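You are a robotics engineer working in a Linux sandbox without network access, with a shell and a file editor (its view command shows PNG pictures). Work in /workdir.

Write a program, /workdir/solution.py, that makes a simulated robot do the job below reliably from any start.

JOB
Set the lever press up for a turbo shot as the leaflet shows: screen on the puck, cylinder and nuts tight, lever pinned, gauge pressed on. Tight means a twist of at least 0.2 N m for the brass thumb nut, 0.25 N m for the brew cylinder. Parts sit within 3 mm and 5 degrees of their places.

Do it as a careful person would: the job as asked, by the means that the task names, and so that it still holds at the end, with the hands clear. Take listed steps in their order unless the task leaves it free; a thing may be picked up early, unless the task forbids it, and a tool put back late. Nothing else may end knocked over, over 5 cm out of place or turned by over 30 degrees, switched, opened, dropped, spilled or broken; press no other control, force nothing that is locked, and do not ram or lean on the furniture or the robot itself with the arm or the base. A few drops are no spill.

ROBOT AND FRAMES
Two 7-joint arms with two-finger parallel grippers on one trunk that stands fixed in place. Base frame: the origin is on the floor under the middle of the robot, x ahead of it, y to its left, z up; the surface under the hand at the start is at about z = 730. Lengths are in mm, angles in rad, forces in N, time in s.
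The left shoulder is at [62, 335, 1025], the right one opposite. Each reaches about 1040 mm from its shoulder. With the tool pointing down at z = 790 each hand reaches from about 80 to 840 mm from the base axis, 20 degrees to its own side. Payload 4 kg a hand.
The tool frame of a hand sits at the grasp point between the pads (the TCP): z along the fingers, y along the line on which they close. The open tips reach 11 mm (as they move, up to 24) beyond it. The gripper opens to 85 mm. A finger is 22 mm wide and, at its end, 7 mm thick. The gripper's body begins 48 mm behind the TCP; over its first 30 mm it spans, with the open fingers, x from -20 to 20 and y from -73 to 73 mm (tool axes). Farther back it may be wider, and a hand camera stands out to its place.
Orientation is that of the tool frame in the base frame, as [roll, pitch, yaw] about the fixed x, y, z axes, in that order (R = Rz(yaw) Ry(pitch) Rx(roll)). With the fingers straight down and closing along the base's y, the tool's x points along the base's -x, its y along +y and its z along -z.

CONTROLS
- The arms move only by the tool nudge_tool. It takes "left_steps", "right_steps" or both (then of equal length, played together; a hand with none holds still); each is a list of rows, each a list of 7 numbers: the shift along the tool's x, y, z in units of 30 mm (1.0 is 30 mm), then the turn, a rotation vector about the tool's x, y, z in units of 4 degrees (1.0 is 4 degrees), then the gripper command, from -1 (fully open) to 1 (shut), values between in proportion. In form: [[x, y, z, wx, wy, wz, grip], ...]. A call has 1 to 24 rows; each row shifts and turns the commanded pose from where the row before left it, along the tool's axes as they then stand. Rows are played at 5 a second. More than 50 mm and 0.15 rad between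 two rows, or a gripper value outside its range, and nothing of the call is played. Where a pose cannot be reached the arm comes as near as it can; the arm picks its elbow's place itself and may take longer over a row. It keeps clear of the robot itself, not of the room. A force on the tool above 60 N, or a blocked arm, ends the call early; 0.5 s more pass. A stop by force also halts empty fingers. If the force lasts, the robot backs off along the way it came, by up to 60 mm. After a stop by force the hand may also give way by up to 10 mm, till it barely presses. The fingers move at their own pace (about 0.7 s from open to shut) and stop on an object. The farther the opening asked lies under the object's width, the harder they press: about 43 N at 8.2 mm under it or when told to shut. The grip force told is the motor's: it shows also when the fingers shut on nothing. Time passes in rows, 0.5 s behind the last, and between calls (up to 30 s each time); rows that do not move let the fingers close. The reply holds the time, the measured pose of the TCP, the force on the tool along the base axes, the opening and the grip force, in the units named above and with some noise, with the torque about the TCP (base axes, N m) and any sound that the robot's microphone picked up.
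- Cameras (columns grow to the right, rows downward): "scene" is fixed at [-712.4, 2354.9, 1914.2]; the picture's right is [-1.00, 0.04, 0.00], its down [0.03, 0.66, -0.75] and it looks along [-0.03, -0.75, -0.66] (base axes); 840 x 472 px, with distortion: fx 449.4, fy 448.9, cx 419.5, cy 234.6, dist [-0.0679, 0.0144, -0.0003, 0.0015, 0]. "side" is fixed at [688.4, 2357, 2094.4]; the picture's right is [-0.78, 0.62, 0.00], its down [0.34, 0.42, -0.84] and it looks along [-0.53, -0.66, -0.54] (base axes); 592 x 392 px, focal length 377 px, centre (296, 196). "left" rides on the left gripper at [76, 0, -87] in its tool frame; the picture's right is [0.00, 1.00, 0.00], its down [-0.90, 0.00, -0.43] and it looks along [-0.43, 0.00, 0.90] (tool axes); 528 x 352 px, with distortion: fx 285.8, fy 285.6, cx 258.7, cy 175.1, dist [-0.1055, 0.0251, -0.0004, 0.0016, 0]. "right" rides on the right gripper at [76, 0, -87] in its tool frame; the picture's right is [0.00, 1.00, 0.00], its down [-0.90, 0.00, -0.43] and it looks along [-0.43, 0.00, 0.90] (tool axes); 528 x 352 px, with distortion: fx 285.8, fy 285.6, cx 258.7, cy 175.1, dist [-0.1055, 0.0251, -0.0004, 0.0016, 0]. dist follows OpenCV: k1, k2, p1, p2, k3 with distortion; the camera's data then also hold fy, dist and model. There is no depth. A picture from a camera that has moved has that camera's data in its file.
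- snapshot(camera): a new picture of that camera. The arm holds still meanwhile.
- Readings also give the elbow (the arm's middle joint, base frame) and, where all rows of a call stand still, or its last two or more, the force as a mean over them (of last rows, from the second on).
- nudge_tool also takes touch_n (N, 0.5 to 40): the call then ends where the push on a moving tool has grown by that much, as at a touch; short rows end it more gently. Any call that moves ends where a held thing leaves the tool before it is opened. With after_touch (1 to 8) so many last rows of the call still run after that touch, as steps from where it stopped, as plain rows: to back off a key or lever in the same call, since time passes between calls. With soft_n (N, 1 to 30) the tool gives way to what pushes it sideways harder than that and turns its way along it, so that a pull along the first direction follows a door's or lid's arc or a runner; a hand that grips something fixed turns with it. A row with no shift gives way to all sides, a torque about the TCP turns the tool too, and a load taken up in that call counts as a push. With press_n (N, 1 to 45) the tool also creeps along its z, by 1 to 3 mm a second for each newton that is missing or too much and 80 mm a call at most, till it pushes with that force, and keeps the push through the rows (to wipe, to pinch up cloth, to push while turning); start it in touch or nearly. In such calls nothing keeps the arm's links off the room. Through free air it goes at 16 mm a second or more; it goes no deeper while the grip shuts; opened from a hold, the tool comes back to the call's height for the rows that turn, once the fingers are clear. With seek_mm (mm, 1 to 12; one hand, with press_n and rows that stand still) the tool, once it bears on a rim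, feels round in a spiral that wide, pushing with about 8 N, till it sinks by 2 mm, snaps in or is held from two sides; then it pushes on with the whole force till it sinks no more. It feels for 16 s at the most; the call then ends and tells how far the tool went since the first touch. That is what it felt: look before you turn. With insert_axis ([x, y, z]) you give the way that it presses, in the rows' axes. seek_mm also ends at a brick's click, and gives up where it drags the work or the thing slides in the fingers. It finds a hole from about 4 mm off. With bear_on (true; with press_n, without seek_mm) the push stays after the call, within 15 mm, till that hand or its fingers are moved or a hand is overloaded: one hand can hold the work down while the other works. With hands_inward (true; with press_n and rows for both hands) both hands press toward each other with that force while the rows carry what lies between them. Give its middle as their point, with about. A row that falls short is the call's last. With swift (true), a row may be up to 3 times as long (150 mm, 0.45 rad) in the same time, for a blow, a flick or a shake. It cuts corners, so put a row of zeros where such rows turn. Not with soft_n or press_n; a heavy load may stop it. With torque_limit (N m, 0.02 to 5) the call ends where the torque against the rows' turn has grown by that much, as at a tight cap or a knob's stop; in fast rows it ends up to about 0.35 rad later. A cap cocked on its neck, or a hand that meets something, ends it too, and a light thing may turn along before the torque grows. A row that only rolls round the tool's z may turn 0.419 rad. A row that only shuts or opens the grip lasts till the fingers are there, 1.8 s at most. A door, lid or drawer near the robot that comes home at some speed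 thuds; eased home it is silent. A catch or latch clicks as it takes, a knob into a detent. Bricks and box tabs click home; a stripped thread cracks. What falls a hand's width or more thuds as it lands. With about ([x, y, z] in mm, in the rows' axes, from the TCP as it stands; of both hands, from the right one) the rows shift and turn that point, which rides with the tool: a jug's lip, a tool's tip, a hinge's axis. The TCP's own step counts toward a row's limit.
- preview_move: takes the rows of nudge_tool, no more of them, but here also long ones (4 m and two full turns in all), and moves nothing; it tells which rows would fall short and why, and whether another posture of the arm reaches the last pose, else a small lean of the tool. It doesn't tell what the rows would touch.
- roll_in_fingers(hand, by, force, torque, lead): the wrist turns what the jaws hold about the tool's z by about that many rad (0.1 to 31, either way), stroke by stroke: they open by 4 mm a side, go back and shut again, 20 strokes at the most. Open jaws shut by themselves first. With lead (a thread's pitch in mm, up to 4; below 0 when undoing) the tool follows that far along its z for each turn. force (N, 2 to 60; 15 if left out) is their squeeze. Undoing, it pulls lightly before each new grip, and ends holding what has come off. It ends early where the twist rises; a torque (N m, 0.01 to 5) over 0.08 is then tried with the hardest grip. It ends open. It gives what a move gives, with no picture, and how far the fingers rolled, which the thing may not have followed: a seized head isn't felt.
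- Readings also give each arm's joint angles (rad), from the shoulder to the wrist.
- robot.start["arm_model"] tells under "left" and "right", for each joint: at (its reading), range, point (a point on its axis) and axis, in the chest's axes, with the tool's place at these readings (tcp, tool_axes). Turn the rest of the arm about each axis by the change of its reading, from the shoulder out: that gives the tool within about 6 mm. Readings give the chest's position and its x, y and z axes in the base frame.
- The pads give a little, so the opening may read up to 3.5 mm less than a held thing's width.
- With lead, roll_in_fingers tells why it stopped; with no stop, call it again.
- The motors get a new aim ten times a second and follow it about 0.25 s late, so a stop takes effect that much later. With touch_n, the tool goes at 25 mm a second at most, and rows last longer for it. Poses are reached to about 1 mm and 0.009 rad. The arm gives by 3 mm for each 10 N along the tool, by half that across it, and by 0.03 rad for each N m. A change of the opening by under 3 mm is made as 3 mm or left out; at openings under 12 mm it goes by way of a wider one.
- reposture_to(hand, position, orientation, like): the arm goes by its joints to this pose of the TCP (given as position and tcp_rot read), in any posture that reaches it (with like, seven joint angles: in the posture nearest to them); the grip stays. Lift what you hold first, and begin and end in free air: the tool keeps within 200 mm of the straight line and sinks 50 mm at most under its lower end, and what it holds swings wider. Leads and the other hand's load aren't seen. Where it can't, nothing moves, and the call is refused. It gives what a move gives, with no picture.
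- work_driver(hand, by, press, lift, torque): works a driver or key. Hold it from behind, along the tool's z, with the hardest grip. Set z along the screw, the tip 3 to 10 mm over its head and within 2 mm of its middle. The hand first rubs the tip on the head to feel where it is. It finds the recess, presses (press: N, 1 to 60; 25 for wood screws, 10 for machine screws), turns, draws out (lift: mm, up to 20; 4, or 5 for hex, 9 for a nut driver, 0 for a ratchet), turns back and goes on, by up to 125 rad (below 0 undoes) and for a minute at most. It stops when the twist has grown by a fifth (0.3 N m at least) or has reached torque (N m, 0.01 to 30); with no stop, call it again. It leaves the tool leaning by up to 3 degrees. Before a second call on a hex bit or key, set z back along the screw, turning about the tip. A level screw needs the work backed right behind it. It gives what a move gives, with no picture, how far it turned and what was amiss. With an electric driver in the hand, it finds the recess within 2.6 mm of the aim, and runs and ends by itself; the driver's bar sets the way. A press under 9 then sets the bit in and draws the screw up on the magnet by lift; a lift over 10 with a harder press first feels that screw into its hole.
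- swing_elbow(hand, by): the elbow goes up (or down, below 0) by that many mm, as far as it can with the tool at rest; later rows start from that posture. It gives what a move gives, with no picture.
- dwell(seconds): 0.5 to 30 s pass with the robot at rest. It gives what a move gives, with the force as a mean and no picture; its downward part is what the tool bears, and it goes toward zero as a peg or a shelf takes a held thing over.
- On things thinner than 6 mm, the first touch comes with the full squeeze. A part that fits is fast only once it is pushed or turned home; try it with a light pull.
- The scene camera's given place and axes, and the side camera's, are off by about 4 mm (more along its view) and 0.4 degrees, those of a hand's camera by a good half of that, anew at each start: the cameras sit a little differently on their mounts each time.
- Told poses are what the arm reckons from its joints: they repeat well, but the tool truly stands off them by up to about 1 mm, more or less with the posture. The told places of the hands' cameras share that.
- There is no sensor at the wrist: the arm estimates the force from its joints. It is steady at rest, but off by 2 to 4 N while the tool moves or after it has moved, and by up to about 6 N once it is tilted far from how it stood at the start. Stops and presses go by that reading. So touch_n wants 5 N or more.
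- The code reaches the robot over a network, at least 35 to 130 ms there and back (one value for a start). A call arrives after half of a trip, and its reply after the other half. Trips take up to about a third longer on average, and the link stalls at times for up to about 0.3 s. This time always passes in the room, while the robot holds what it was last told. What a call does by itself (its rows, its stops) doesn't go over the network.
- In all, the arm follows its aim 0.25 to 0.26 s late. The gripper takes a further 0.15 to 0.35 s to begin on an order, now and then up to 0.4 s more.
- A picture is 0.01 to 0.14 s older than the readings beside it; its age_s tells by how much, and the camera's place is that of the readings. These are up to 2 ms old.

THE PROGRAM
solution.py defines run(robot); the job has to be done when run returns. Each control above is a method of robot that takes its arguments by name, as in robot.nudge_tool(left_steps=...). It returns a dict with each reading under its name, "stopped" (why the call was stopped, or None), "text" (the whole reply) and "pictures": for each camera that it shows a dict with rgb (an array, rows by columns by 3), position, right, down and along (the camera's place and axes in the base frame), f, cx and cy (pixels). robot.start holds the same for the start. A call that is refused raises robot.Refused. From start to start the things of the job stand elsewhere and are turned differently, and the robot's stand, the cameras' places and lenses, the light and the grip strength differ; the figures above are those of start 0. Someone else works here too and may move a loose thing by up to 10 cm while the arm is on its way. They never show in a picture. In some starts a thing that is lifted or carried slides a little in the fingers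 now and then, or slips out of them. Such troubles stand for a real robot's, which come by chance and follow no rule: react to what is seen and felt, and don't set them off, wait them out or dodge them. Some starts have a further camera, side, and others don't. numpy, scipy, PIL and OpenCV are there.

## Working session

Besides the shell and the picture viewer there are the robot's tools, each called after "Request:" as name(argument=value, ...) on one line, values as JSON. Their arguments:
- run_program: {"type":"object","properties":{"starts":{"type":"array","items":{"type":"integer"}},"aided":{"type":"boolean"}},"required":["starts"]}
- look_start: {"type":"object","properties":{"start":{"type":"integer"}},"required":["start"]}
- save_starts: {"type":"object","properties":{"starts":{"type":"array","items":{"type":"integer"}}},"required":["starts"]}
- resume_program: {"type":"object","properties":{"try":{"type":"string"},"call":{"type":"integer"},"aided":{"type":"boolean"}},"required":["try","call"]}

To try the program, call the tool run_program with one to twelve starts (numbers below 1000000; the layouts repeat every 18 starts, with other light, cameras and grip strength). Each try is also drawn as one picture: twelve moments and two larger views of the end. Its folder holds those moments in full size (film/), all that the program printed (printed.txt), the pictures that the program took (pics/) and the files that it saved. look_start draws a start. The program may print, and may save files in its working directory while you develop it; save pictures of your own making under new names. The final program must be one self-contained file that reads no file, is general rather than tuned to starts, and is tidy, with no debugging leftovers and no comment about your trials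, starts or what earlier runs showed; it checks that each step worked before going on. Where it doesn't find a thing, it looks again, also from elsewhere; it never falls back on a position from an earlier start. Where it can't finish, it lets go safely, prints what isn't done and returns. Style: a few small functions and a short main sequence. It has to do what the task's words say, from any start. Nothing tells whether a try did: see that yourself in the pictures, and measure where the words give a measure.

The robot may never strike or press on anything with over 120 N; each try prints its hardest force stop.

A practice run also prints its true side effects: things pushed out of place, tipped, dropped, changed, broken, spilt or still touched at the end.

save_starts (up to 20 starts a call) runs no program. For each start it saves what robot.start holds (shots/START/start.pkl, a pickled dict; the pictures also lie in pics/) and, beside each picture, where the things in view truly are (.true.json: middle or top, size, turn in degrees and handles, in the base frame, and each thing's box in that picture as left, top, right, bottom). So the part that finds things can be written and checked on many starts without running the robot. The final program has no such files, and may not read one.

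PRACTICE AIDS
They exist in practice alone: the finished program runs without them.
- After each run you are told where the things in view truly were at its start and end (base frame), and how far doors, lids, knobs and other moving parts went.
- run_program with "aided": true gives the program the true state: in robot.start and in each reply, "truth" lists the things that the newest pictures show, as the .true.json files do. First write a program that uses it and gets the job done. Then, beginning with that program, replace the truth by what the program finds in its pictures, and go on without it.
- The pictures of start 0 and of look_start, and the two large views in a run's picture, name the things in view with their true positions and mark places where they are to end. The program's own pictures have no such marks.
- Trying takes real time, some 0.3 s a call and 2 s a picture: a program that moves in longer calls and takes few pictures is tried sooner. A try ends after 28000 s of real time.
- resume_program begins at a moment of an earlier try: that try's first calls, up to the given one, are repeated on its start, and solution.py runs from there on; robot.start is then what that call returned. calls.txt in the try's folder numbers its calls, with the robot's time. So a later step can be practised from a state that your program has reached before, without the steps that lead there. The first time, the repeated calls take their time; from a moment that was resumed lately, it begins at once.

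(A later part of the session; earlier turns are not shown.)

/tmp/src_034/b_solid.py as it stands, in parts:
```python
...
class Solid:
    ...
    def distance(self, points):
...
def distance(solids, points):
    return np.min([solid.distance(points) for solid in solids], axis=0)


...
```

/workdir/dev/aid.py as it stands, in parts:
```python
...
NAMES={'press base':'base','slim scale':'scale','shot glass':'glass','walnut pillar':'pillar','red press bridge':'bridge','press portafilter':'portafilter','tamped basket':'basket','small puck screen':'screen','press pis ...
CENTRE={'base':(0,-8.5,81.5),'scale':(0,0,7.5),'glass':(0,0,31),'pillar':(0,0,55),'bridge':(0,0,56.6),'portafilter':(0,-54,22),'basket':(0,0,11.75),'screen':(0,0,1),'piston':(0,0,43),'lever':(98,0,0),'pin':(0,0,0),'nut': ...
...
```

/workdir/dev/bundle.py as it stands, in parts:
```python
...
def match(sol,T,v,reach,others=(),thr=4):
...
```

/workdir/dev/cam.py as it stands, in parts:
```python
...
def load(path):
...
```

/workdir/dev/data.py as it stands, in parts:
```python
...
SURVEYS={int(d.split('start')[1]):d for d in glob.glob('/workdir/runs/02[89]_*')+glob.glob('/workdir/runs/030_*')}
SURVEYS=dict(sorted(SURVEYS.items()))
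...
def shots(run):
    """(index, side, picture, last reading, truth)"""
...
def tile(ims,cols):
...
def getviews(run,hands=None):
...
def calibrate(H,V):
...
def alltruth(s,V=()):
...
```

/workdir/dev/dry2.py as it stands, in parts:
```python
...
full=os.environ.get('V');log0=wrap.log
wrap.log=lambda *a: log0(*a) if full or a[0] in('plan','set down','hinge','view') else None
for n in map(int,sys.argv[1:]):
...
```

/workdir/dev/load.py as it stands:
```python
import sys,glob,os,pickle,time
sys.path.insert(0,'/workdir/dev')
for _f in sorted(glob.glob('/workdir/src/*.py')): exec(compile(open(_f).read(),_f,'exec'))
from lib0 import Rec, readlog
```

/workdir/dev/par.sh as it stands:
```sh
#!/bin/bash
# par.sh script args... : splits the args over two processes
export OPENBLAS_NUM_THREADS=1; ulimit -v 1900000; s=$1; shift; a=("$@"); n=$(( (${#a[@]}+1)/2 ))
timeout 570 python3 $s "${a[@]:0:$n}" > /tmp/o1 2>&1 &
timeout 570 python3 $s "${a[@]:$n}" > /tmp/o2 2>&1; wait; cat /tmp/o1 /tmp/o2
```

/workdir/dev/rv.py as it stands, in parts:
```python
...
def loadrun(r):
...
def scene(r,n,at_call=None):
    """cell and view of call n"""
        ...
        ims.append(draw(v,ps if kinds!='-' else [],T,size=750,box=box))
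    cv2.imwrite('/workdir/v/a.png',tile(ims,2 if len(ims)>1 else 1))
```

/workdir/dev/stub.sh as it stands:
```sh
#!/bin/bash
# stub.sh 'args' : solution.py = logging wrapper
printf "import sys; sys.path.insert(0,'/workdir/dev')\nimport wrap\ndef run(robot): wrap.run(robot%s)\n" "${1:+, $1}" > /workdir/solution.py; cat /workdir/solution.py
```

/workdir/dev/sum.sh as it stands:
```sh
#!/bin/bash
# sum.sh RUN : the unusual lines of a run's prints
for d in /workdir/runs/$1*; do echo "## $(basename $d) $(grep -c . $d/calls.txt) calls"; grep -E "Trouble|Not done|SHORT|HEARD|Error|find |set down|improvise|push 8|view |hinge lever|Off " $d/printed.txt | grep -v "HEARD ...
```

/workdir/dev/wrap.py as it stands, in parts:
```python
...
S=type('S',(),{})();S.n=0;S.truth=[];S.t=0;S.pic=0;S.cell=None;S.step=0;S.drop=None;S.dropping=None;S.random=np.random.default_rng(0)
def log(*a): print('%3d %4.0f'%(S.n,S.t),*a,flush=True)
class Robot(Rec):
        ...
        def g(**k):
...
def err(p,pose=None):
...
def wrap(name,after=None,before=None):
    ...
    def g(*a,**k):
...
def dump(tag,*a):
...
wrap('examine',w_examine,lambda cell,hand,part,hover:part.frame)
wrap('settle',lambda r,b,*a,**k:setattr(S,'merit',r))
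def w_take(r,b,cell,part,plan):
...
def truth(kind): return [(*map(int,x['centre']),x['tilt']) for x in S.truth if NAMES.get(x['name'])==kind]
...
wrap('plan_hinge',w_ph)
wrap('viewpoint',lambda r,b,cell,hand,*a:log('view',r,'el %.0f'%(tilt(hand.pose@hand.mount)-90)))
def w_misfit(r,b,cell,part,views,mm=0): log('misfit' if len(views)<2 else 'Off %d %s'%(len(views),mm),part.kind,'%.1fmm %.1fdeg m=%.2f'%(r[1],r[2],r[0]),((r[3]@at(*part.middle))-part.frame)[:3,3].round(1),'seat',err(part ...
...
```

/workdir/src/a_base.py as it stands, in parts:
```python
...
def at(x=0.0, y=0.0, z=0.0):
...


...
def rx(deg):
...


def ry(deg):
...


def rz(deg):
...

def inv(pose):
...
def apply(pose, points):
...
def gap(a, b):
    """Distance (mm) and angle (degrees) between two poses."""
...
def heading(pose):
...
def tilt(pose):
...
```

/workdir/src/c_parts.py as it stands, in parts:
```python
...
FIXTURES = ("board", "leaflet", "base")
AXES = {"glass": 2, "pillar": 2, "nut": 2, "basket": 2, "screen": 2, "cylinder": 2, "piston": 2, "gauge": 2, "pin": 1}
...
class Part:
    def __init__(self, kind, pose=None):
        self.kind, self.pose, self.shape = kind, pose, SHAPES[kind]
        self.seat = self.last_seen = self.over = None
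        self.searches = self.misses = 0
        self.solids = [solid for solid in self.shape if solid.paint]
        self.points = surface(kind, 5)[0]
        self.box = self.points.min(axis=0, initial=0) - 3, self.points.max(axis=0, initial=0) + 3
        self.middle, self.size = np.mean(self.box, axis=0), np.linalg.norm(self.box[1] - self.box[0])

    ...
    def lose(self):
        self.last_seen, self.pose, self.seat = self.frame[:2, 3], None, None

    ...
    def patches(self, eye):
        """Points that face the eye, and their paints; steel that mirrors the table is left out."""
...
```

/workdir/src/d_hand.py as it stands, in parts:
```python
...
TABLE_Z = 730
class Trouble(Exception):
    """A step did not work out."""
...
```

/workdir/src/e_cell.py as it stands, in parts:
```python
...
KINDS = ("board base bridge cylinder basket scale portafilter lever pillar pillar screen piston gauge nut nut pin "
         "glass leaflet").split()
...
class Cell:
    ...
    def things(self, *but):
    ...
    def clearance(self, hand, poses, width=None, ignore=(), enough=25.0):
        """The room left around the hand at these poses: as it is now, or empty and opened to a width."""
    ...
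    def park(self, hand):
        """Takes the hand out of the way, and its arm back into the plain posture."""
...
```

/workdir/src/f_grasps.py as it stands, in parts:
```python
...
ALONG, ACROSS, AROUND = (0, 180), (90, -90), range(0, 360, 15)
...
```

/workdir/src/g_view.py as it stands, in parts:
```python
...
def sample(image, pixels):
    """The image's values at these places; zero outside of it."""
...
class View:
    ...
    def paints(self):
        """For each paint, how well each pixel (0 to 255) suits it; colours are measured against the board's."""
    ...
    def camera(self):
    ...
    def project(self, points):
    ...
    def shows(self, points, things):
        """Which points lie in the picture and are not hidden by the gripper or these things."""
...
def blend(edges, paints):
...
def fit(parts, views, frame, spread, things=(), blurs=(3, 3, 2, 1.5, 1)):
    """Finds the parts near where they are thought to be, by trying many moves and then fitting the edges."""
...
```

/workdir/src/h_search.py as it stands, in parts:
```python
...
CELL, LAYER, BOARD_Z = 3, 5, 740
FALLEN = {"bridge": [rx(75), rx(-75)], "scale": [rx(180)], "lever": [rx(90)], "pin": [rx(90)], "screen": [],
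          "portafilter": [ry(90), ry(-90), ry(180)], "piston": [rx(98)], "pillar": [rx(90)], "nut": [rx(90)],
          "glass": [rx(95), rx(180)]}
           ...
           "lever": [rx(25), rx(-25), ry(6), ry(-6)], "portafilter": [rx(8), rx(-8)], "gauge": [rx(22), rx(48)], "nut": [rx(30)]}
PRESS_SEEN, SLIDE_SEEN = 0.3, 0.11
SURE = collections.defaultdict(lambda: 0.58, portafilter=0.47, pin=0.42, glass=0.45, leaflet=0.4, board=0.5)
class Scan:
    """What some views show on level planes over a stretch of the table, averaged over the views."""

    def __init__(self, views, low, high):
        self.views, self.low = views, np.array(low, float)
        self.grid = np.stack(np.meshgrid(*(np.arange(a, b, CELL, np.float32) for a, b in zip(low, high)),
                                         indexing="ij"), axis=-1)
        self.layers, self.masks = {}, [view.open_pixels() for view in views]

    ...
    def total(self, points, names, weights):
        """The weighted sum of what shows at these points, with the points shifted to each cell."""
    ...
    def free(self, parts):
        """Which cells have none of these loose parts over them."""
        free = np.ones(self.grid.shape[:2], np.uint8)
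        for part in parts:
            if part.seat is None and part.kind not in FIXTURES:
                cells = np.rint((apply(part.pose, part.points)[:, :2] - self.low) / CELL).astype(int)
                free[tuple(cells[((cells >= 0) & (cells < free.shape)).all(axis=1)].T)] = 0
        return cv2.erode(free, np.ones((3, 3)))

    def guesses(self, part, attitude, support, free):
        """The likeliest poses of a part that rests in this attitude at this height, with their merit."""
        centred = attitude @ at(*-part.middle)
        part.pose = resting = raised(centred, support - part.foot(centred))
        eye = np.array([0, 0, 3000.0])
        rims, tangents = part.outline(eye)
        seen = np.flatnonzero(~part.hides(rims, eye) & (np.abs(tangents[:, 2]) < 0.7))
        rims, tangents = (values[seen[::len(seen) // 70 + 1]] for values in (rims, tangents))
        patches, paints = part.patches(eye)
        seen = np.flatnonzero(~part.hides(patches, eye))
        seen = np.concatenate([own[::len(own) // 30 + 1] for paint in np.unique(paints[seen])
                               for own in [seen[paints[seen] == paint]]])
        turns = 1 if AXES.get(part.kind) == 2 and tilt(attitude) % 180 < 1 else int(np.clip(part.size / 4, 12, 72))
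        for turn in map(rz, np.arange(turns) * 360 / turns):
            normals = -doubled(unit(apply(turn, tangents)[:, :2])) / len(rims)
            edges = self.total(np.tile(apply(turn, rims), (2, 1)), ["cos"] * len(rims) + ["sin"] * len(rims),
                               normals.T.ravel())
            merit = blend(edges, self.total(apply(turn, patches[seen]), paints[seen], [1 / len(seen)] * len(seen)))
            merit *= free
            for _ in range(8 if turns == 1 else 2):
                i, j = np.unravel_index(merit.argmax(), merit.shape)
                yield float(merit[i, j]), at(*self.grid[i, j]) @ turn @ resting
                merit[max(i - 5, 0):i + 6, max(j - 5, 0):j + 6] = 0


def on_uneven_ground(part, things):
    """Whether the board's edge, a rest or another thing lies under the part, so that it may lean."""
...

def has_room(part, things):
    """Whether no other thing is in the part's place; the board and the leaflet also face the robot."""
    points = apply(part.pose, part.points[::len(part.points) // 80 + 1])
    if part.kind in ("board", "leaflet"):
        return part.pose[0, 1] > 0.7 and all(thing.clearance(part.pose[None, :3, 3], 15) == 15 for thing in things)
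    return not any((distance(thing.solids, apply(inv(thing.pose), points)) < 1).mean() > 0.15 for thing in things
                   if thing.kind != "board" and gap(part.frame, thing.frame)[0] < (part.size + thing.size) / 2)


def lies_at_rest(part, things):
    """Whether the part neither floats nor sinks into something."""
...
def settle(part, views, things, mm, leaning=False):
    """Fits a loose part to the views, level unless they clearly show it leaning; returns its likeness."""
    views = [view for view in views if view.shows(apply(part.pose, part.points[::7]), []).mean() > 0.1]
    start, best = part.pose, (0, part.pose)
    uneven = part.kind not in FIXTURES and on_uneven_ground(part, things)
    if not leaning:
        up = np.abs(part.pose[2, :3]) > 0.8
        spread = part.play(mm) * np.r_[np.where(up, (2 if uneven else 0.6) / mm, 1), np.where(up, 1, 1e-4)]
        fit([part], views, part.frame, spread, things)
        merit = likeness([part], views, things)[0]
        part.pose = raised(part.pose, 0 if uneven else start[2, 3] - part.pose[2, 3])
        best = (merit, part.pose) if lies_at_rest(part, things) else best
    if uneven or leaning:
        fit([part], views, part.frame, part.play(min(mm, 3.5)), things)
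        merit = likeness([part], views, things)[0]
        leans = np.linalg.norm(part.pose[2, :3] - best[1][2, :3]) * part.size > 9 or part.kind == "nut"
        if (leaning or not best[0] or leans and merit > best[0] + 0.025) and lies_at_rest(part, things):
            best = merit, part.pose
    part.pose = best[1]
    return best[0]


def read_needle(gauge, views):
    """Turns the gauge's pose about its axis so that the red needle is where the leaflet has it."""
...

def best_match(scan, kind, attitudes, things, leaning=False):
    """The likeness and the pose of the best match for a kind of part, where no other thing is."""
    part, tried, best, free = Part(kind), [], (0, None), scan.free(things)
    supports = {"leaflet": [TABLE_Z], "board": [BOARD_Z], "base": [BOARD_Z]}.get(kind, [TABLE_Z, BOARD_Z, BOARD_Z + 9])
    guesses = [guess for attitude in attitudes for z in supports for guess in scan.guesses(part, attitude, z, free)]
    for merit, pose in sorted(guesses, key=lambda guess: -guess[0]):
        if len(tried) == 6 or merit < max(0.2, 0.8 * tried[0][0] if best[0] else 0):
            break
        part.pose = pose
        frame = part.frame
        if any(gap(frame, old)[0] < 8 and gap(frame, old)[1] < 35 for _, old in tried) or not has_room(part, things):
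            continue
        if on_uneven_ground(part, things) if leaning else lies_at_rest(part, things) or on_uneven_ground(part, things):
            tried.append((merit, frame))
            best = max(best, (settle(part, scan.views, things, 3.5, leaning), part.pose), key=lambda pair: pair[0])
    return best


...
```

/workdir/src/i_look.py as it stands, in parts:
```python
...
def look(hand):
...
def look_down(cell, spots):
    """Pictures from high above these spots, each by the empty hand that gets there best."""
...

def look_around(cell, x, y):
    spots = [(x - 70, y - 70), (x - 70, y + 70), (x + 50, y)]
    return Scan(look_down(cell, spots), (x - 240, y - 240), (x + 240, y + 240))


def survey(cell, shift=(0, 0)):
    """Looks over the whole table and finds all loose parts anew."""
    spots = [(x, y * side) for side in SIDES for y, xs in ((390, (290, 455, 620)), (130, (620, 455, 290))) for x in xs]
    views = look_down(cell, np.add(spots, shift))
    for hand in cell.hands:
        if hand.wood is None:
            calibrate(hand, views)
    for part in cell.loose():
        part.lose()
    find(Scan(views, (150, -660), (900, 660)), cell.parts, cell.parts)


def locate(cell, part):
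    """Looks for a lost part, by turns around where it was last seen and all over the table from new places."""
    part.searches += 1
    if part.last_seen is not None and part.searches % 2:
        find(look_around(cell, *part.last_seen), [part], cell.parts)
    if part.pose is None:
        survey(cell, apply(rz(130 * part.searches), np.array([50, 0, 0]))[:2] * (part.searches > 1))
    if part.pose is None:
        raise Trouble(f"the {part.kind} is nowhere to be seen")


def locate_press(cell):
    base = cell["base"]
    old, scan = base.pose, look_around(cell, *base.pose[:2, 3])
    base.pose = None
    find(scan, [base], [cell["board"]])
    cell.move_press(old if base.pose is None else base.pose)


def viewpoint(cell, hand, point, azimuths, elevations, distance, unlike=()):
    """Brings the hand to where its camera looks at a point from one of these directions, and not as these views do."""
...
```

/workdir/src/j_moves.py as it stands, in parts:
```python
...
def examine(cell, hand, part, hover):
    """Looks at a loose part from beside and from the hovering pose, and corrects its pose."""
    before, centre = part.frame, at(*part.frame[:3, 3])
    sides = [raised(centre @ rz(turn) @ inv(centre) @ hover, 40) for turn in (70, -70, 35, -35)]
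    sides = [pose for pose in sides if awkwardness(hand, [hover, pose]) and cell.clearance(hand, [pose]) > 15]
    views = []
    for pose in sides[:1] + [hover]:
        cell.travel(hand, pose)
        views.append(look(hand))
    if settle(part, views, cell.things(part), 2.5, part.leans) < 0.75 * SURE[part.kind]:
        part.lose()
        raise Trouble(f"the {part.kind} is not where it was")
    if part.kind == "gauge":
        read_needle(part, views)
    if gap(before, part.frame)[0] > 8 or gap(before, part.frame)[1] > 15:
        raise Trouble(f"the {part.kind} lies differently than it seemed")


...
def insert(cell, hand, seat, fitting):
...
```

```bash
cd /workdir; grep -h " examine " runs/035*/printed.txt runs/037*/printed.txt | python3 -c "
import sys,re,collections,numpy as np
G=collections.defaultdict(list);B=collections.defaultdict(list)
for l in sys.stdin:
    m=re.search(r'examine (\w+) m=([\d.]+) .*e=\((.*?)\)( y\S+)? t(\d+)/(\d+)',l)
    if not m: continue
    e=np.linalg.norm([float(x) for x in m[3].split()]);a,b=int(m[5]),int(m[6]);dt=min(abs(a-b),abs(180-a-b) if m[1] in('pillar','nut','screen','lever') else 99)
    if m[1]=='pin': dt=0
    (G if e<3 and dt<8 else B)[m[1]].append((float(m[2]),round(e),a,b))
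for k in G: x=np.array([g[0] for g in G[k]]);print(k,len(x),np.percentile(x,[0,10,50]).round(2),'BAD',B[k])
"; sed -n '/fetch gauge/,/RESULT/p' runs/037_start45/printed.txt | head -12 | cut -c1-150; cat dev/t_search.py | head -30
```

```text
scale 15 [0.63 0.67 0.7 ] BAD [(0.47, 1, 9, 170)]
glass 23 [0.44 0.45 0.49] BAD [(0.38, 11, 90, 95)]
pillar 36 [0.51 0.6  0.69] BAD [(0.47, 9, 90, 80), (0.49, 5, 90, 90)]
bridge 17 [0.65 0.67 0.71] BAD []
nut 35 [0.5  0.62 0.7 ] BAD []
portafilter 15 [0.45 0.53 0.58] BAD [(0.46, 8, 6, 180), (0.42, 4, 3, 180)]
basket 16 [0.66 0.68 0.72] BAD []
screen 11 [0.54 0.61 0.63] BAD []
cylinder 14 [0.56 0.61 0.64] BAD []
piston 19 [0.47 0.5  0.62] BAD []
pin 19 [0.46 0.47 0.49] BAD []
lever 16 [0.48 0.58 0.62] BAD [(0.53, 3, 3, 158)]
gauge 19 [0.53 0.61 0.67] BAD [(0.52, 8, 0, 38)]
 95  184 ===== 3 fetch gauge pics 28 cpu 57
 99  192 examine gauge m=0.59 d=2.0/8.0 e=(-0.1 -0.8 1.8) y+6.0 t0/5
103  200 took w=39.6
103  200 DROP gauge at row 5
104  203    STOP : DROP TEST the held thing left the tool
Trouble: the gauge slipped out of the fingers.
112  213 find 4s missing [] [('gauge', 649, -410, 741, 0)] true [[(648, -416, 744, 38)]]
116  226 examine gauge m=0.52 d=1.5/6.0 e=(1.6 6.9 -3.0) y+3.0 t0/38
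Trouble: the fingers missed the gauge.
150  276 find 40s missing []  true []
Trouble: no hand can take the gauge as it lies.
157  318 find 2s missing ['gauge'] [] true [[(658, -410, 750, 90)]]
import sys; sys.path.insert(0,'/workdir/dev')
from close import *
cv2.setNumThreads(1)
def report(P,A):
    line=''
    for p in P:
        k=p.kind;line+=' %s %s'%(k[:4],'/'.join('%d'%(100*m) for m in getattr(p,'merit',[])))
        if p.pose is None: line+=' NONE';continue
        T=[x for x in A if NAMES.get(x['name'])==k]
        if T:
            c=apply(p.pose,np.array(CENTRE[k],float))
            x=min(T,key=lambda x:np.linalg.norm(x['centre']-c));A.remove(x);e=c-x['centre']-[1,0,-1];dy=(heading(p.pose)-x['yaw']+180)%360-180 if k not in AXES else 0
            tl=tilt(p.pose);tt=x['tilt']
            if k in('lever','nut','pillar'): tl,tt=min(tl,180-tl),min(tt,180-tt)
            if np.abs(e).max()>3 or abs(dy)>3 or (abs(tl-tt)>4 and k!='pin'): line+=' !!%s yaw%.0f tilt %.0f/%.0f'%(e.round(),dy,tl,tt)
        elif k in('board','leaflet'): line+=' (%d %d %d)'%(*p.pose[:2,3],heading(p.pose))
    return line
if __name__=='__main__':
  for s in map(int,sys.argv[1:]):
    H,V=getviews(SURVEYS[s]);calibrate(H,V);A=[x for x in alltruth(s,V) if x['name'] in NAMES];shots.cache_clear()
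    sc=Scan(V,(170,-640),(880,640));t=time.time()
    P=[Part(k) for k in 'board base bridge cylinder basket scale portafilter lever pillar pillar screen piston gauge nut nut pin glass leaflet'.split()]
    find(sc,P,P)
    print(s,'%.0fs'%(time.time()-t),report(P,A),flush=True);pickle.dump([(p.kind,p.pose) for p in P],open(f'/tmp/found{s}.pkl','wb'))
```

```bash
cd /workdir; python3 - <<'EOF'
p='src/h_search.py';s=open(p).read()
a=s.index('FALLEN = {');b=s.index('PRESS_SEEN')
s=s[:a]+'''FALLEN = {"scale": [rx(180)], "glass": [rx(95), rx(180)], "pillar": [rx(90)], "nut": [rx(90)], "screen": [],
          "bridge": [rx(80), rx(-80), rx(110), rx(-110)], "portafilter": [ry(90), ry(-90), ry(180)],
          "basket": [rx(82), rx(180)], "cylinder": [rx(97), rx(180)], "piston": [rx(98)], "lever": [rx(90)],
          "pin": [rx(90)], "gauge": [rx(40), rx(90), rx(180)]}
LEANING = {"bridge": [rx(10), rx(-10)], "scale": [rx(10), rx(-10), ry(18), ry(-18)], "pin": [rx(-15), rx(15)],
           "lever": [rx(25), rx(-25), ry(6), ry(-6)], "portafilter": [rx(8), rx(-8)], "gauge": [rx(22), rx(48)],
           "nut": [rx(30)]}
'''+s[b:]
s=s.replace('''    start, best = part.pose, (0, part.pose)
''','''    start, best, leaning = part.pose, (0, part.pose), leaning or part.leans
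''').replace('''    if uneven or leaning:
        fit(''','''    if uneven or leaning or tilt(start) > 20:
        fit(''')
a=s.index('def best_match(')
s=s[:a]+'''def matches(scan, kind, attitudes, things, leaning=False, tries=6):
    """The likeness and the pose of the best matches for a kind of part, where no other thing is."""
    part, tried, found, free = Part(kind), [], [], scan.free(things)
    supports = {"leaflet": [TABLE_Z], "board": [BOARD_Z], "base": [BOARD_Z]}.get(kind, scan.supports)
    guesses = [guess for attitude in attitudes for z in supports for guess in scan.guesses(part, attitude, z, free)]
    for merit, pose in sorted(guesses, key=lambda guess: -guess[0]):
        if len(tried) == tries or merit < max(0.2, 0.8 * tried[0][0] if found else 0):
            break
        part.pose = pose
        frame = part.frame
        if any(gap(frame, old)[0] < 8 and gap(frame, old)[1] < 35 for _, old in tried) or not has_room(part, things):
            continue
        if on_uneven_ground(part, things) or not leaning and lies_at_rest(part, things):
            tried.append((merit, frame))
            merit = settle(part, scan.views, things, 3.5, leaning)
            found += [(merit - 0.02 * leaning, part.pose)] if merit else []
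    return found


def odd_matches(scan, kind, things):
    """Matches for a part that has fallen over or leans on something."""
    return matches(scan, kind, FALLEN[kind], things) + matches(scan, kind, LEANING.get(kind, [rx(20)]), things, True)


def ranked(found):
    return sorted(found, key=lambda match: -match[0]) + [(0, None)]


def find(scan, parts, things):
    """Gives poses to those of the parts that the scan shows: first the plain cases, then the others."""
    for thorough in (False, True):
        for part in parts:
            if part.pose is None:
                known = [thing for thing in things if thing.pose is not None]
                found = matches(scan, part.kind, [at()], known)
                if thorough and ranked(found)[0][0] < SURE[part.kind] and part.kind not in FIXTURES:
                    found += odd_matches(scan, part.kind, known)
                part.hints, (merit, pose) = [pose for _, pose in ranked(found)[:-1]], ranked(found)[0]
                if merit > SURE[part.kind] * (0.8 if thorough or part.kind in FIXTURES else 1):
                    part.pose = pose
                    if part.kind == "gauge":
                        read_needle(part, scan.views)


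def identify(scan, kind, things):
    """The likeness and the pose of the best match for a kind of part, in whatever attitude."""
    found = matches(scan, kind, [at()], things) + odd_matches(scan, kind, things)
    roll = ry if kind in ("portafilter", "scale") else rx
    for angle in range(25, 180 if AXES.get(kind) == 2 or kind == "lever" else 340, 22):
        found += matches(scan, kind, [roll(angle)], things, True, 1)
    return ranked(found)[0]
'''
s=s.replace('''    def __init__(self, views, low, high):
        self.views, self.low = views, np.array(low, float)
''','''    def __init__(self, views, low, high, supports=(TABLE_Z, BOARD_Z, BOARD_Z + 9)):
        self.views, self.low, self.supports = views, np.array(low, float), supports
''')
open(p,'w').write(s)

p='src/i_look.py';s=open(p).read()
a=s.index('def look_around(');b=s.index('def survey(')
s=s[:a]+'''def scan_around(views, x, y, reach):
    """A scan of the stretch around a place, where a part may also lie on the press or on another part."""
    return Scan(views, (x - reach, y - reach), (x + reach, y + reach), (TABLE_Z, *BOARD_Z + np.array([0, 9, 24, 39])))


def look_around(cell, x, y):
    return scan_around(look_down(cell, [(x - 70, y - 70), (x - 70, y + 70), (x + 50, y)]), x, y, 240)


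'''+s[b:]
a=s.index('def locate(');b=s.index('def locate_press(')
s=s[:a]+'''def study(cell, part):
    """Looks closely at a part from several sides, to make sure that it is there and how it lies."""
    point, views = part.frame[:3, 3], []
    for hand in sorted(cell.hands, key=lambda hand: -hand.sign * point[1]):
        if not hand.load:
            hand.width = 85
            while len(views) < 3 and viewpoint(cell, hand, point, AROUND[::2], (58, 70), 190 + part.size / 3, views):
                views.append(look(hand))
            cell.park(hand)
    if views:
        merit, pose = identify(scan_around(views, *point[:2], 90 + part.size / 2), part.kind, cell.things(part))
        part.pose = pose if merit > 0.8 * SURE[part.kind] else None
    part.studied = part.pose is not None
    return part.studied


def follow_hints(cell, part):
    """Studies the places where the last search saw something like the part; returns whether it is there."""
    places = []
    for part.pose in part.hints:
        if len(places) < 3 and all(gap(place, part.frame)[0] > 60 for place in places):
            places.append(part.frame)
            if study(cell, part):
                return True
    part.pose = None
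    return False


def locate(cell, part):
    """Looks for a lost part, by turns around where it was last seen and all over the table from new places."""
    part.searches += 1
    if part.last_seen is not None and part.searches % 2:
        find(look_around(cell, *part.last_seen), [part], cell.parts)
        if follow_hints(cell, part):
            return
    survey(cell, apply(rz(130 * part.searches), np.array([50, 0, 0]))[:2] * (part.searches > 1))
    if part.pose is None if part.kind in FIXTURES else not follow_hints(cell, part):
        raise Trouble(f"the {part.kind} is nowhere to be seen")


'''+s[b:]
open(p,'w').write(s)

p='src/c_parts.py';s=open(p).read()
s=s.replace('''        self.searches = self.misses = 0
''','''        self.searches = self.misses = 0
        self.hints, self.studied = [], False
''').replace('''self.last_seen, self.pose, self.seat = self.frame[:2, 3], None, None''','''self.last_seen, self.pose, self.seat, self.studied = self.frame[:2, 3], None, None, False''')
open(p,'w').write(s)

p='src/j_moves.py';s=open(p).read()
s=s.replace('''    if settle(part, views, cell.things(part), 2.5, part.leans) < 0.75 * SURE[part.kind]:
        part.lose()
        raise Trouble(f"the {part.kind} is not where it was")
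''','''    merit = settle(part, views, cell.things(part), 2.5) / SURE[part.kind]
    if merit < 0.75 or merit < 0.96 and not part.studied:
        part.lose()
        raise Trouble(f"the {part.kind} is not as it was thought to lie")
''')
open(p,'w').write(s)
EOF
cat > dev/t_find.py <<'EOF'
"""t_find.py RUN/call:kind ... : repeats the search that ended at this call (its last three or twelve pictures)"""
import sys; sys.path.insert(0,'/workdir/dev')
from rv import *
from aid import NAMES
for a in sys.argv[1:]:
    r,a=a.split('/');n,kind=a.split(':');n=int(n);L,ST=loadrun(r)
    ms=[m for m in sorted(ST) if m<=n];k=1
    while k<12 and scene(r,ms[-k-1])[1].camera[2,2]<-0.999 and ms[-k]-ms[-k-1]<6: k+=1
    V=[scene(r,m)[1] for m in ms[-k:]];c,_=scene(r,ms[-1])
    p=next((p for p in c.parts if p.kind==kind and p.pose is None),c[kind]);p.pose=None
    T=[(*map(int,x['centre']),x['tilt']) for x in V[-1].truth+V[0].truth+V[k//2].truth if NAMES.get(x['name'])==kind]
    t=time.process_time();sc=scan_around(V,*p.last_seen,240) if k<6 else Scan(V,(150,-660),(900,660));K=c.things()
    F=ranked(matches(sc,kind,[at()],K)+odd_matches(sc,kind,K))[:-1]
    print(r,n,kind,k,'views true',set(T),'%.0fs'%(time.process_time()-t),[('%.2f'%m,*(q@at(*p.middle))[:3,3].round().astype(int).tolist(),round(tilt(q))) for m,q in F[:4]])
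    if k<6:
        t=time.process_time();m,q=identify(scan_around(V,*T[0][:2],90+p.size/2),kind,K);print('    identify %.2f'%m,q is not None and ((q@at(*p.middle))[:3,3].round(),round(tilt(q))),'%.0fs'%(time.process_time()-t))
EOF
bash dev/par.sh dev/t_find.py 037_start45/112:gauge 037_start45/157:gauge 037_start45/356:cylinder 037_start46/189:pin 037_start47/145:nut 037_start47/338:bridge 037_start48/121:cylinder 037_start48/297:pin 037_start48/588:pillar
```

```text
037_start45 112 gauge 3 views true {(648, -416, 744, 38)} 4s [('0.72', 647, -415, 744, 37), ('0.72', 647, -415, 744, 37), ('0.72', 647, -415, 744, 37), ('0.71', 647, -415, 744, 37)]
    identify 0.72 (array([ 647., -415.,  744.]), 37) 7s
037_start45 157 gauge 12 views true {(658, -410, 750, 90)} 10s [('0.38', 662, -409, 741, 0), ('0.37', 658, -411, 741, 34), ('0.37', 662, -409, 743, 36), ('0.36', 756, 153, 759, 90)]
037_start45 356 cylinder 3 views true {(570, 79, 796, 98)} 5s [('0.60', 571, 79, 796, 97), ('0.36', 742, 123, 808, 9), ('0.29', 569, 72, 795, 18), ('0.29', 568, 72, 798, 17)]
    identify 0.60 (array([571.,  79., 796.]), 97) 10s
037_start46 189 pin 12 views true {(323, 86, 748, 0)} 8s [('0.32', 322, 74, 764, 97), ('0.31', 551, 640, 738, 0), ('0.31', 547, 640, 738, 0), ('0.31', 322, 74, 763, 84)]
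037_start47 145 nut 3 views true {(340, 97, 747, 0), (721, 472, 744, 140)} 2s [('0.53', 721, 474, 743, 50), ('0.52', 720, 473, 745, 120), ('0.48', 722, 474, 742, 111), ('0.46', 721, 473, 743, 86)]
    identify 0.59 (array([722., 473., 742.]), 37) 3s
037_start47 338 bridge 3 views true {(604, 123, 759, 115)} 16s [('0.62', 604, 123, 760, 114), ('0.61', 604, 123, 760, 114), ('0.61', 604, 123, 761, 114), ('0.38', 550, 105, 830, 12)]
    identify 0.61 (array([604., 123., 760.]), 114) 36s
037_start48 121 cylinder 3 views true {(435, -147, 807, 116)} 9s [('0.46', 432, -148, 798, 109), ('0.37', 432, -152, 774, 97), ('0.35', 426, -144, 808, 0), ('0.30', 426, -151, 775, 23)]
    identify 0.63 (array([ 434., -147.,  805.]), 116) 14s
037_start48 297 pin 3 views true {(526, 36, 772, 113)} 5s [('0.41', 525, 37, 768, 6), ('0.38', 525, 37, 771, 0), ('0.31', 518, 26, 785, 90), ('0.31', 518, 26, 785, 90)]
    identify 0.40 (array([525.,  37., 768.]), 175) 8s
037_start48 588 pillar 3 views true {(567, 338, 795, 0), (464, 128, 819, 0)} 5s [('0.64', 463, 130, 817, 0), ('0.25', 580, 359, 774, 90), ('0.24', 453, 141, 823, 17), ('0.23', 454, 141, 824, 17)]
    identify 0.64 (array([463., 130., 817.]), 0) 7s
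```

```bash
cd /workdir; cat > dev/crop.py <<'EOF'
"""crop.py RUN/call:x,y,z:r ... crops of the pictures up to that call that show this point -> v/a.png"""
import sys; sys.path.insert(0,'/workdir/dev')
from rv import *
ims=[]
for a in sys.argv[1:]:
    r,a=a.split('/');n,p,R=a.split(':');n=int(n);R=int(R);p=np.array(list(map(float,p.split(','))));L,ST=loadrun(r);k=0
    for m in sorted(ST)[::-1]:
        if m<=n and k<4:
            c,v=scene(r,m)
            if v.shows(p[None],[])[0]:
                uv=v.project(p);s=150/R;A=np.array([[s,0,150-s*uv[0]],[0,s,150-s*uv[1]]]);im=cv2.warpAffine(v.picture['rgb'][:,:,::-1].copy(),A,(300,300),flags=cv2.INTER_CUBIC);cv2.putText(im,str(m),(3,14),0,.5,(0,255,255),1);ims.append(im);k+=1
cv2.imwrite('/workdir/v/a.png',tile(ims,4))
EOF
(ulimit -v 3000000; timeout 300 python3 dev/crop.py 037_start45/157:658,-410,750:35 037_start46/189:323,86,748:35)
```

```text
(no output)
```

View /workdir/v/a.png

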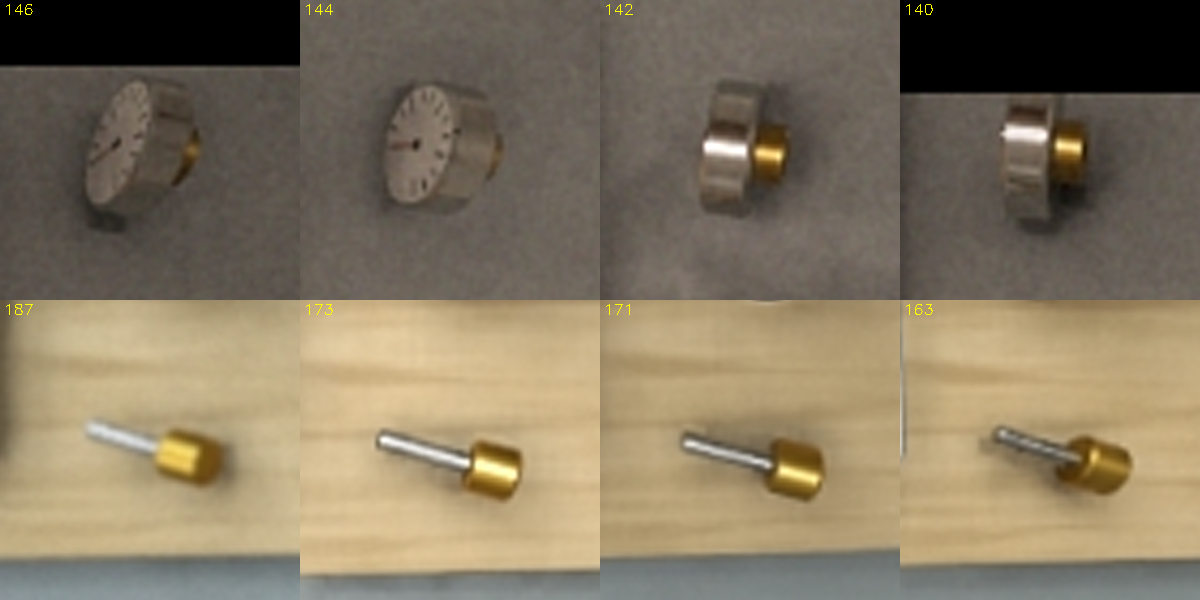

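```bash
cd /workdir; cat > /tmp/t1.py <<'EOF'
import sys; sys.path.insert(0,'/workdir/dev')
from rv import *
def setup(r,n,kind):
    L,ST=loadrun(r);ms=[m for m in sorted(ST) if m<=n][-12:];V=[scene(r,m)[1] for m in ms];c,_=scene(r,ms[-1]);c[kind].pose=None
    return c,V,Scan(V,(150,-660),(900,660))
for r,n,kind,T,A in (('037_start46',189,'pin',(323,86,748),at()),('037_start45',157,'gauge',(658,-410,750),rx(90))):
    c,V,sc=setup(r,n,kind);p=Part(kind);K=c.things();free=sc.free(K)
    G=sorted([g for z in sc.supports for g in sc.guesses(p,A,z,free)],key=lambda g:-g[0])
    for i,(m,q) in enumerate(G[:60]):
        p.pose=q;d=np.linalg.norm(p.frame[:3,3]-T)
        if i<6 or d<15 and i<25: print(i,'%.2f'%m,p.frame[:3,3].round(),round(heading(q)),has_room(p,K),lies_at_rest(p,K),'%.2f'%settle(p,V,K,3.5),p.frame[:3,3].round(),round(heading(p.pose)))
    print([(t.kind,round(d)) for t in K if (d:=t.clearance(np.array([T],float),60))<60])
    best=(0,)
    for h in range(0,360,15):
        p.pose=at(*T)@rz(h)@A@at(*-p.middle);m=settle(p,V,K,2);best=max(best,(m,h,p.frame[:3,3].round().tolist()))
    print('true',best)
EOF
(ulimit -v 3000000; timeout 500 python3 /tmp/t1.py)
```

```text
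0 0.37 [552. 639. 738.] 0 True True 0.31 [551. 640. 738.] -2
1 0.36 [549. 639. 738.] 180 True True 0.31 [547. 640. 738.] 172
2 0.36 [663. 525. 748.] 103 True False 0.00 [663. 525. 748.] 103
3 0.36 [549. 639. 748.] 180 True False 0.00 [549. 639. 748.] 180
4 0.36 [549. 582. 757.] 0 True False 0.00 [549. 582. 757.] 0
5 0.36 [552. 594. 738.] 0 True True 0.31 [551. 595. 738.] -2
[('board', 8), ('base', 49), ('scale', 53)]
true (np.float64(0.3951446680713602), 345, [322.0, 86.0, 748.0])
0 0.43 [759. 150. 750.] 85 False False 0.00 [759. 150. 750.] 85
1 0.42 [768. 198. 750.] 85 False False 0.00 [768. 198. 750.] 85
2 0.40 [756. 153. 760.] 85 True True 0.36 [756. 153. 759.] 74
3 0.39 [831. 510. 760.] 21 False False 0.00 [831. 510. 760.] 21
4 0.39 [330. 375. 769.] 85 True False 0.00 [330. 375. 769.] 85
5 0.39 [834. 507. 769.] 21 False False 0.27 [824. 506. 768.] 37
[('board', 53)]
true (np.float64(0.4885829734436818), 165, [658.0, -410.0, 750.0])
```

```bash
cd /workdir; python3 - <<'EOF'
p='src/h_search.py';s=open(p).read()
old=s[s.index("        seen = np.concatenate([own[::len(own) // 30"):s.index("        turns = 1 if AXES")]
s=s.replace(old,'''        groups = [own[::len(own) // 30 + 1] for paint in np.unique(paints[seen]) for own in [seen[paints[seen] == paint]]]
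''')
old=s[s.index("            merit = blend(edges, self.total("):s.index("            for _ in range(8 if turns")]
s=s.replace(old,'''            roots = sum(len(own) * np.sqrt(self.total(apply(turn, patches[own]), paints[own], [1 / len(own)] * len(own)))
                        for own in groups)
            merit = blend(edges, (roots / sum(map(len, groups))) ** 2) * free
''')
open(p,'w').write(s)
EOF
cat >> /tmp/t1.py <<'EOF'
    p.pose=at(*best[2])@rz(best[1])@A@at(*-p.middle)
    for v in V:
        print([(str(paint),round(float(sample(v.paints[paint],v.project(pts)[None]).mean())/255,2)) for paint,pts,w in v.patches([p],[p])],end='')
    print(V[0].hand.wood,V[-1].hand.wood)
EOF
(ulimit -v 3000000; timeout 500 python3 /tmp/t1.py)
```

```text
0 0.33 [324.  87. 748.] -26 True True 0.39 [322.  87. 748.] -19
1 0.32 [324.  87. 748.] 0 True True 0.39 [322.  87. 748.] -16
2 0.30 [321.  84. 738.] -26 True False 0.00 [321.  84. 738.] -26
3 0.29 [ 291. -126.  738.] 0 True True 0.17 [ 291. -126.  738.] 7
4 0.29 [552. 639. 738.] 0 True True 0.31 [551. 640. 738.] -2
5 0.28 [591. 525. 748.] -103 True False 0.00 [591. 525. 748.] -103
[('board', 8), ('base', 49), ('scale', 53)]
true (np.float64(0.3951446680713602), 345, [322.0, 86.0, 748.0])
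[('brass', 0.77), ('steel', 0.07)][][][][('brass', 0.75), ('steel', 0.47)][('brass', 0.55), ('steel', 0.46)][][][][][][('brass', 0.64), ('steel', 0.35)][5.19 0.12 0.26] [5.09 0.1  0.26]
0 0.39 [759. 150. 750.] 85 False False 0.00 [759. 150. 750.] 85
1 0.37 [768. 198. 750.] 85 False False 0.00 [768. 198. 750.] 85
2 0.36 [756. 153. 760.] 85 True True 0.36 [756. 153. 759.] 74
3 0.35 [330. 375. 769.] 85 True False 0.00 [330. 375. 769.] 85
4 0.35 [831. 510. 760.] 21 False False 0.00 [831. 510. 760.] 21
5 0.35 [834. 507. 769.] 21 False False 0.27 [824. 506. 768.] 37
[('board', 53)]
true (np.float64(0.4885829734436818), 165, [658.0, -410.0, 750.0])
[][][][][('brass', 0.47), ('pale', 0.38), ('steel', 0.65)][('brass', 0.54), ('pale', 0.34), ('steel', 0.76)][('brass', 0.0), ('pale', 0.73), ('steel', 0.92)][('brass', 0.1), ('pale', 0.7), ('steel', 0.84)][][][][][4.87 0.25 0.36] [4.87 0.25 0.36]
```

```bash
cd /workdir; python3 - <<'EOF'
p='src/h_search.py';s=open(p).read()
s=s.replace('''        """Which cells have none of these loose parts over them."""''','''        """Which cells have neither the leaflet nor a loose one of these parts over them."""''').replace('''            if part.seat is None and part.kind not in FIXTURES:
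                cells''','''            if part.seat is None and part.kind != "board":
                cells''')
open(p,'w').write(s)
EOF
grep -n "def calibrate\|def getviews\|SURVEYS\|def alltruth" -A4 dev/data.py dev/close.py | cut -c1-220 | head -50
```

```text
dev/data.py:4:SURVEYS={int(d.split('start')[1]):d for d in glob.glob('/workdir/runs/02[89]_*')+glob.glob('/workdir/runs/030_*')}
dev/data.py:5:SURVEYS=dict(sorted(SURVEYS.items()))
dev/data.py-6-def toolpose(r,h):
dev/data.py-7-    T=at(*r[h+'_position']); T[:3,:3]=Rotation.from_euler('xyz',r[h+'_tcp_rot']).as_matrix(); return T
dev/data.py-8-@functools.cache
dev/data.py-9-def shots(run):
--
dev/data.py:29:def getviews(run,hands=None):
dev/data.py-30-    H=hands or {h:FH(h) for h in('left','right')};V=[]
dev/data.py-31-    for i,h,p,r,t in shots(run):
dev/data.py-32-        H[h].reading=r;v=View(H[h],p);v.name=str(i);v.truth=t;v.reading=r
dev/data.py-33-        C=at(*p['position']);C[:3,:3]=np.array([p['right'],p['down'],p['along']]).T;u,_,vt=np.linalg.svd(C[:3,:3]);C[:3,:3]=u@vt;v.told=C
--
dev/data.py:55:def calibrate(H,V):
dev/data.py-56-    for h in H.values(): load.calibrate(h,V)
dev/data.py:57:def alltruth(s,V=()):
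dev/data.py-58-    T={}
dev/data.py-59-    for f in glob.glob(f'/workdir/shots/{s}/pics/*.true.json'):
dev/data.py-60-        for x in json.load(open(f))['things']: T[(x['name'],tuple(x['centre']))]=x
dev/data.py-61-    for v in V:
--
dev/close.py:10:        if s in SURVEYS: H,V=getviews(SURVEYS[s])
dev/close.py-11-        else: H,V=startviews(s)
dev/close.py-12-        calibrate(H,V)
dev/close.py-13-        for d in sorted(glob.glob(f'/workdir/runs/031*_start{s}')):
dev/close.py:14:            if not os.path.exists(d+'/log.pkl') or d in SURVEYS.values(): continue
dev/close.py-15-            for v in getviews(d,H)[1]:
dev/close.py-16-                v.name=d[-12:].split('_')[0][-2:]+':'+v.name
dev/close.py-17-                for x in v.truth or []:
dev/close.py-18-                    if NAMES.get(x['name'])==kind and np.linalg.norm(v.camera[:3,3]-x['centre'])<far and (1):
```

```bash
cd /workdir; cat > dev/t_search.py <<'EOF'
"""t_search.py starts|RUN_startN ... : the first survey on recorded pictures, against the truth"""
import sys; sys.path.insert(0,'/workdir/dev')
from close import *
cv2.setNumThreads(1)
def report(P,A):
    line=''
    for p in P:
        k=p.kind
        if p.pose is None: line+=' %s NONE'%k;continue
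        T=[x for x in A if NAMES.get(x['name'])==k]
        if T:
            c=apply(p.pose,np.array(CENTRE[k],float))
            x=min(T,key=lambda x:np.linalg.norm(x['centre']-c));A.remove(x);e=c-x['centre']-[1,0,-1];dy=(heading(p.pose)-x['yaw']+90)%180-90 if k not in AXES else 0
            tl=tilt(p.pose);tt=x['tilt']
            if k in('lever','nut','pillar'): tl,tt=min(tl,180-tl),min(tt,180-tt)
            if np.abs(e).max()>4 or abs(dy)>3 or (abs(tl-tt)>6 and k!='pin'): line+=' !!%s%s yaw%.0f tilt %.0f/%.0f'%(k,e.round(),dy,tl,tt)
    return line
if __name__=='__main__':
  for a in sys.argv[1:]:
    s=int(a.split('start')[-1]);H,V=getviews(SURVEYS[s] if a.isdigit() else '/workdir/runs/'+a);V=V[:12];calibrate(H,V);A=[x for x in alltruth(s,V) if x['name'] in NAMES];shots.cache_clear()
    sc=Scan(V,(150,-660),(900,660));t=time.process_time()
    P=[Part(k) for k in KINDS];find(sc,P,P)
    print(a,'%.0fs'%(time.process_time()-t),report(P,A),flush=True)
    if a.isdigit(): pickle.dump([(p.kind,p.pose) for p in P],open(f'/tmp/found{s}.pkl','wb'))
EOF
python3 -c "
import sys; sys.path.insert(0,'dev')
from data import SURVEYS;print(list(SURVEYS))"; bash dev/par.sh dev/t_search.py 0 1 2 3 4 5 6 7 8 9 10 11 12 13 14 15 16 17
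```

```text
[0, 1, 2, 3, 4, 5, 6, 7, 8, 9, 10, 11, 12, 13, 14, 15, 16, 71]
0 39s 
1 54s  !!lever[-1.  2. -0.] yaw-1 tilt 9/0
2 41s  !!lever[ 0.  1. -0.] yaw-0 tilt 7/0
3 34s 
4 110s  !!glass[-2.  2. -4.] yaw0 tilt 0/0
5 33s  !!lever[0. 0. 1.] yaw-1 tilt 15/0 !!piston[-2.  1.  5.] yaw0 tilt 0/0 leaflet NONE
6 35s  !!lever[-1.  1. -2.] yaw-0 tilt 7/0
7 51s  !!lever[ 1.  2. -1.] yaw-1 tilt 15/0 leaflet NONE
8 39s 
9 39s 
10 35s  !!lever[-2.  1. -0.] yaw-1 tilt 8/0
11 41s  !!lever[-0.  2. -0.] yaw-0 tilt 8/0
12 41s  !!glass[ 2.  0. -3.] yaw0 tilt 7/0
13 32s 
14 34s  !!nut[-0.  2. -3.] yaw0 tilt 4/30
15 48s  !!lever[-0.  0. -0.] yaw-0 tilt 9/0
16 64s  !!lever[ 16. 521.   5.] yaw-64 tilt 59/0 !!pillar[ -22. -528.  -43.] yaw0 tilt 90/0 !!pillar[14.  2. -1.] yaw0 tilt 17/0 leaflet NONE
Traceback (most recent call last):
  File "/workdir/dev/t_search.py", line 20, in <module>
    s=int(a.split('start')[-1]);H,V=getviews(SURVEYS[s] if a.isdigit() else '/workdir/runs/'+a);V=V[:12];calibrate(H,V);A=[x for x in alltruth(s,V) if x['name'] in NAMES];shots.cache_clear()
                                             ~~~~~~~^^^
KeyError: 17
```

```bash
cd /workdir; python3 - <<'EOF'
p='dev/wrap.py';s=open(p).read()
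s=s.replace("wrap('settle',","wrap('study',lambda r,b,cell,part:log('study',part.kind,b,r,'m=%.2f'%S.ident,part.pose is not None and part.frame[:3,3].round(),err(part),'true',truth(part.kind),'cpu %.0f'%S.cpu),lambda cell,part:part.frame[:3,3].round())\nwrap('identify',lambda r,b,*a:setattr(S,'ident',r[0]));S.ident=0\nwrap('settle',")
s=s.replace("wrap('viewpoint',lambda r,b,cell,hand,*a:log('view',r,'el %.0f'%(tilt(hand.pose@hand.mount)-90)))","wrap('viewpoint',lambda r,b,cell,hand,*a:len(a)<5 and log('view',r,'el %.0f'%(tilt(hand.pose@hand.mount)-90)))")
open(p,'w').write(s)
EOF
sed -i 's/set down|improvise|/set down|improvise|study|/' dev/sum.sh; sed -i "s/'plan','set down','hinge','view'/'plan','set down','hinge','improvise'/" dev/dry2.py; STOP=1 bash dev/par.sh dev/dry2.py 9 2 | grep -v "plan "
```

```text
#### start 9
 16   25 improvise scale tilt 0 None cpu 9
Trouble: no hand can take the scale as it lies.
Trouble: the scale is nowhere to be seen.
Trouble: the scale is nowhere to be seen.
Trouble: the scale is nowhere to be seen.
Trouble: the scale is nowhere to be seen.
Trouble: the scale is nowhere to be seen.
Trouble: the scale is nowhere to be seen.
Trouble: the scale is nowhere to be seen.
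Trouble: the scale is nowhere to be seen.
Not done: scale, glass, left pillar, right pillar, bridge, left nut, left nut tight, right nut, right nut tight, room for the handle, portafilter, basket, screen, cylinder, cylinder tight, piston, lever and pin, gauge
calls 144 t 266 pics 120 way cpu 6
#### start 2
365  641 hinge lever right [100.  -0.  17.] 0.9 pin cost 0.3 lean 30 room 56 cpu 2.4
calls 411 t 736 pics 78 way cpu 9
```

```bash
cd /workdir; python3 - <<'EOF'
import sys; sys.path.insert(0,'/workdir/dev')
from load import *
for s in range(17):
    F=pickle.load(open(f'/tmp/found{s}.pkl','rb'));print(s,[(k,*p[:3,3].round().astype(int).tolist(),round(heading(p))) for k,p in F if p is not None and k in('leaflet','board')])
EOF
git -C /workdir status 2>&1 | head -1
```

```text
0 [('board', 373, 102, 740, -90), ('leaflet', 615, 320, 730, -84)]
1 [('board', 449, 6, 740, -90), ('leaflet', 720, 234, 730, -85)]
2 [('board', 438, -53, 740, -88), ('leaflet', 687, 170, 730, -91)]
3 [('board', 450, -79, 740, -91), ('leaflet', 663, 142, 730, -83)]
4 [('board', 397, 3, 740, -90), ('leaflet', 641, 202, 730, -82)]
5 [('board', 492, -53, 740, -89)]
6 [('board', 430, -2, 740, -88), ('leaflet', 701, 244, 730, -96)]
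7 [('board', 496, 8, 740, -91)]
8 [('board', 399, 6, 740, -89), ('leaflet', 635, 216, 730, -86)]
9 [('board', 533, 57, 740, -88), ('leaflet', 337, 420, 730, -90)]
10 [('board', 448, 35, 740, -89), ('leaflet', 681, 237, 730, -87)]
11 [('board', 450, 5, 740, -90), ('leaflet', 700, 267, 730, -98)]
12 [('board', 439, 29, 740, -92), ('leaflet', 678, 288, 730, -85)]
13 [('board', 399, 105, 740, -90), ('leaflet', 660, 319, 730, -94)]
14 [('board', 507, -90, 740, -91), ('leaflet', 716, 100, 730, -91)]
15 [('board', 449, -46, 740, -90), ('leaflet', 723, 144, 730, -97)]
16 [('board', 588, 3, 740, -91)]
bash: line 441: git: command not found
```

```bash
cd /workdir; python3 - <<'EOF'
p='src/h_search.py';s=open(p).read()
old=s[s.index('def has_room('):s.index('    return not any((distance(thing.solids')]
s=s.replace(old,'''def has_room(part, things):
    """Whether no other thing is in the part's place; the board faces the robot, and so does the leaflet behind it."""
    points = apply(part.pose, part.points[::len(part.points) // 80 + 1])
    if part.kind in ("board", "leaflet"):
        return part.pose[0, 1] > 0.7 and all((inv(thing.pose) @ part.pose)[1, 3] > 170
                                             for thing in things if thing.kind == "board")
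''')
open(p,'w').write(s)
import pickle
F=pickle.load(open('/tmp/found9.pkl','rb'));pickle.dump([(k,None if k=='leaflet' else q) for k,q in F],open('/tmp/found9.pkl','wb'))
EOF
STOP=1 bash dev/par.sh dev/dry2.py 9 15 | grep -v "plan "; dev/stub.sh
```

```text
#### start 9
364  643 hinge lever right [100.  -0.  17.] 0.9 pin cost 0.3 lean 30 room 56 cpu 1.9
364  643 improvise lever tilt 27 ('right', np.float64(5.2), 22, 'lean 7->29') cpu 7
377  672 set down lever [ 480. -140.  751.] cpu 2
377  672 improvise pin tilt 0 ('left', np.float64(3.1), 42, 'lean 51->24') cpu 10
389  699 set down pin [410. 158. 748.] cpu 3
418  767 improvise gauge tilt 5 ('right', np.float64(0.7), 39.3, 'lean 5->0') cpu 8
432  800 set down gauge [417. -52. 751.] cpu 2
calls 449 t 833 pics 86 way cpu 13
#### start 15
372  661 hinge lever left [95. -0. 17.] 1.0 pin cost 0.3 lean 60 room 66 cpu 2.6
372  661 improvise lever tilt 9 ('right', np.float64(0.4), 22, 'lean 9->0') cpu 9
384  687 set down lever [ 421. -301.  751.] cpu 2
   way 1.5s 40 rows [ 420.  560. 1080.] [ 410. -302.  856.]
calls 435 t 808 pics 81 way cpu 16
import sys; sys.path.insert(0,'/workdir/dev')
import wrap
def run(robot): wrap.run(robot)
```

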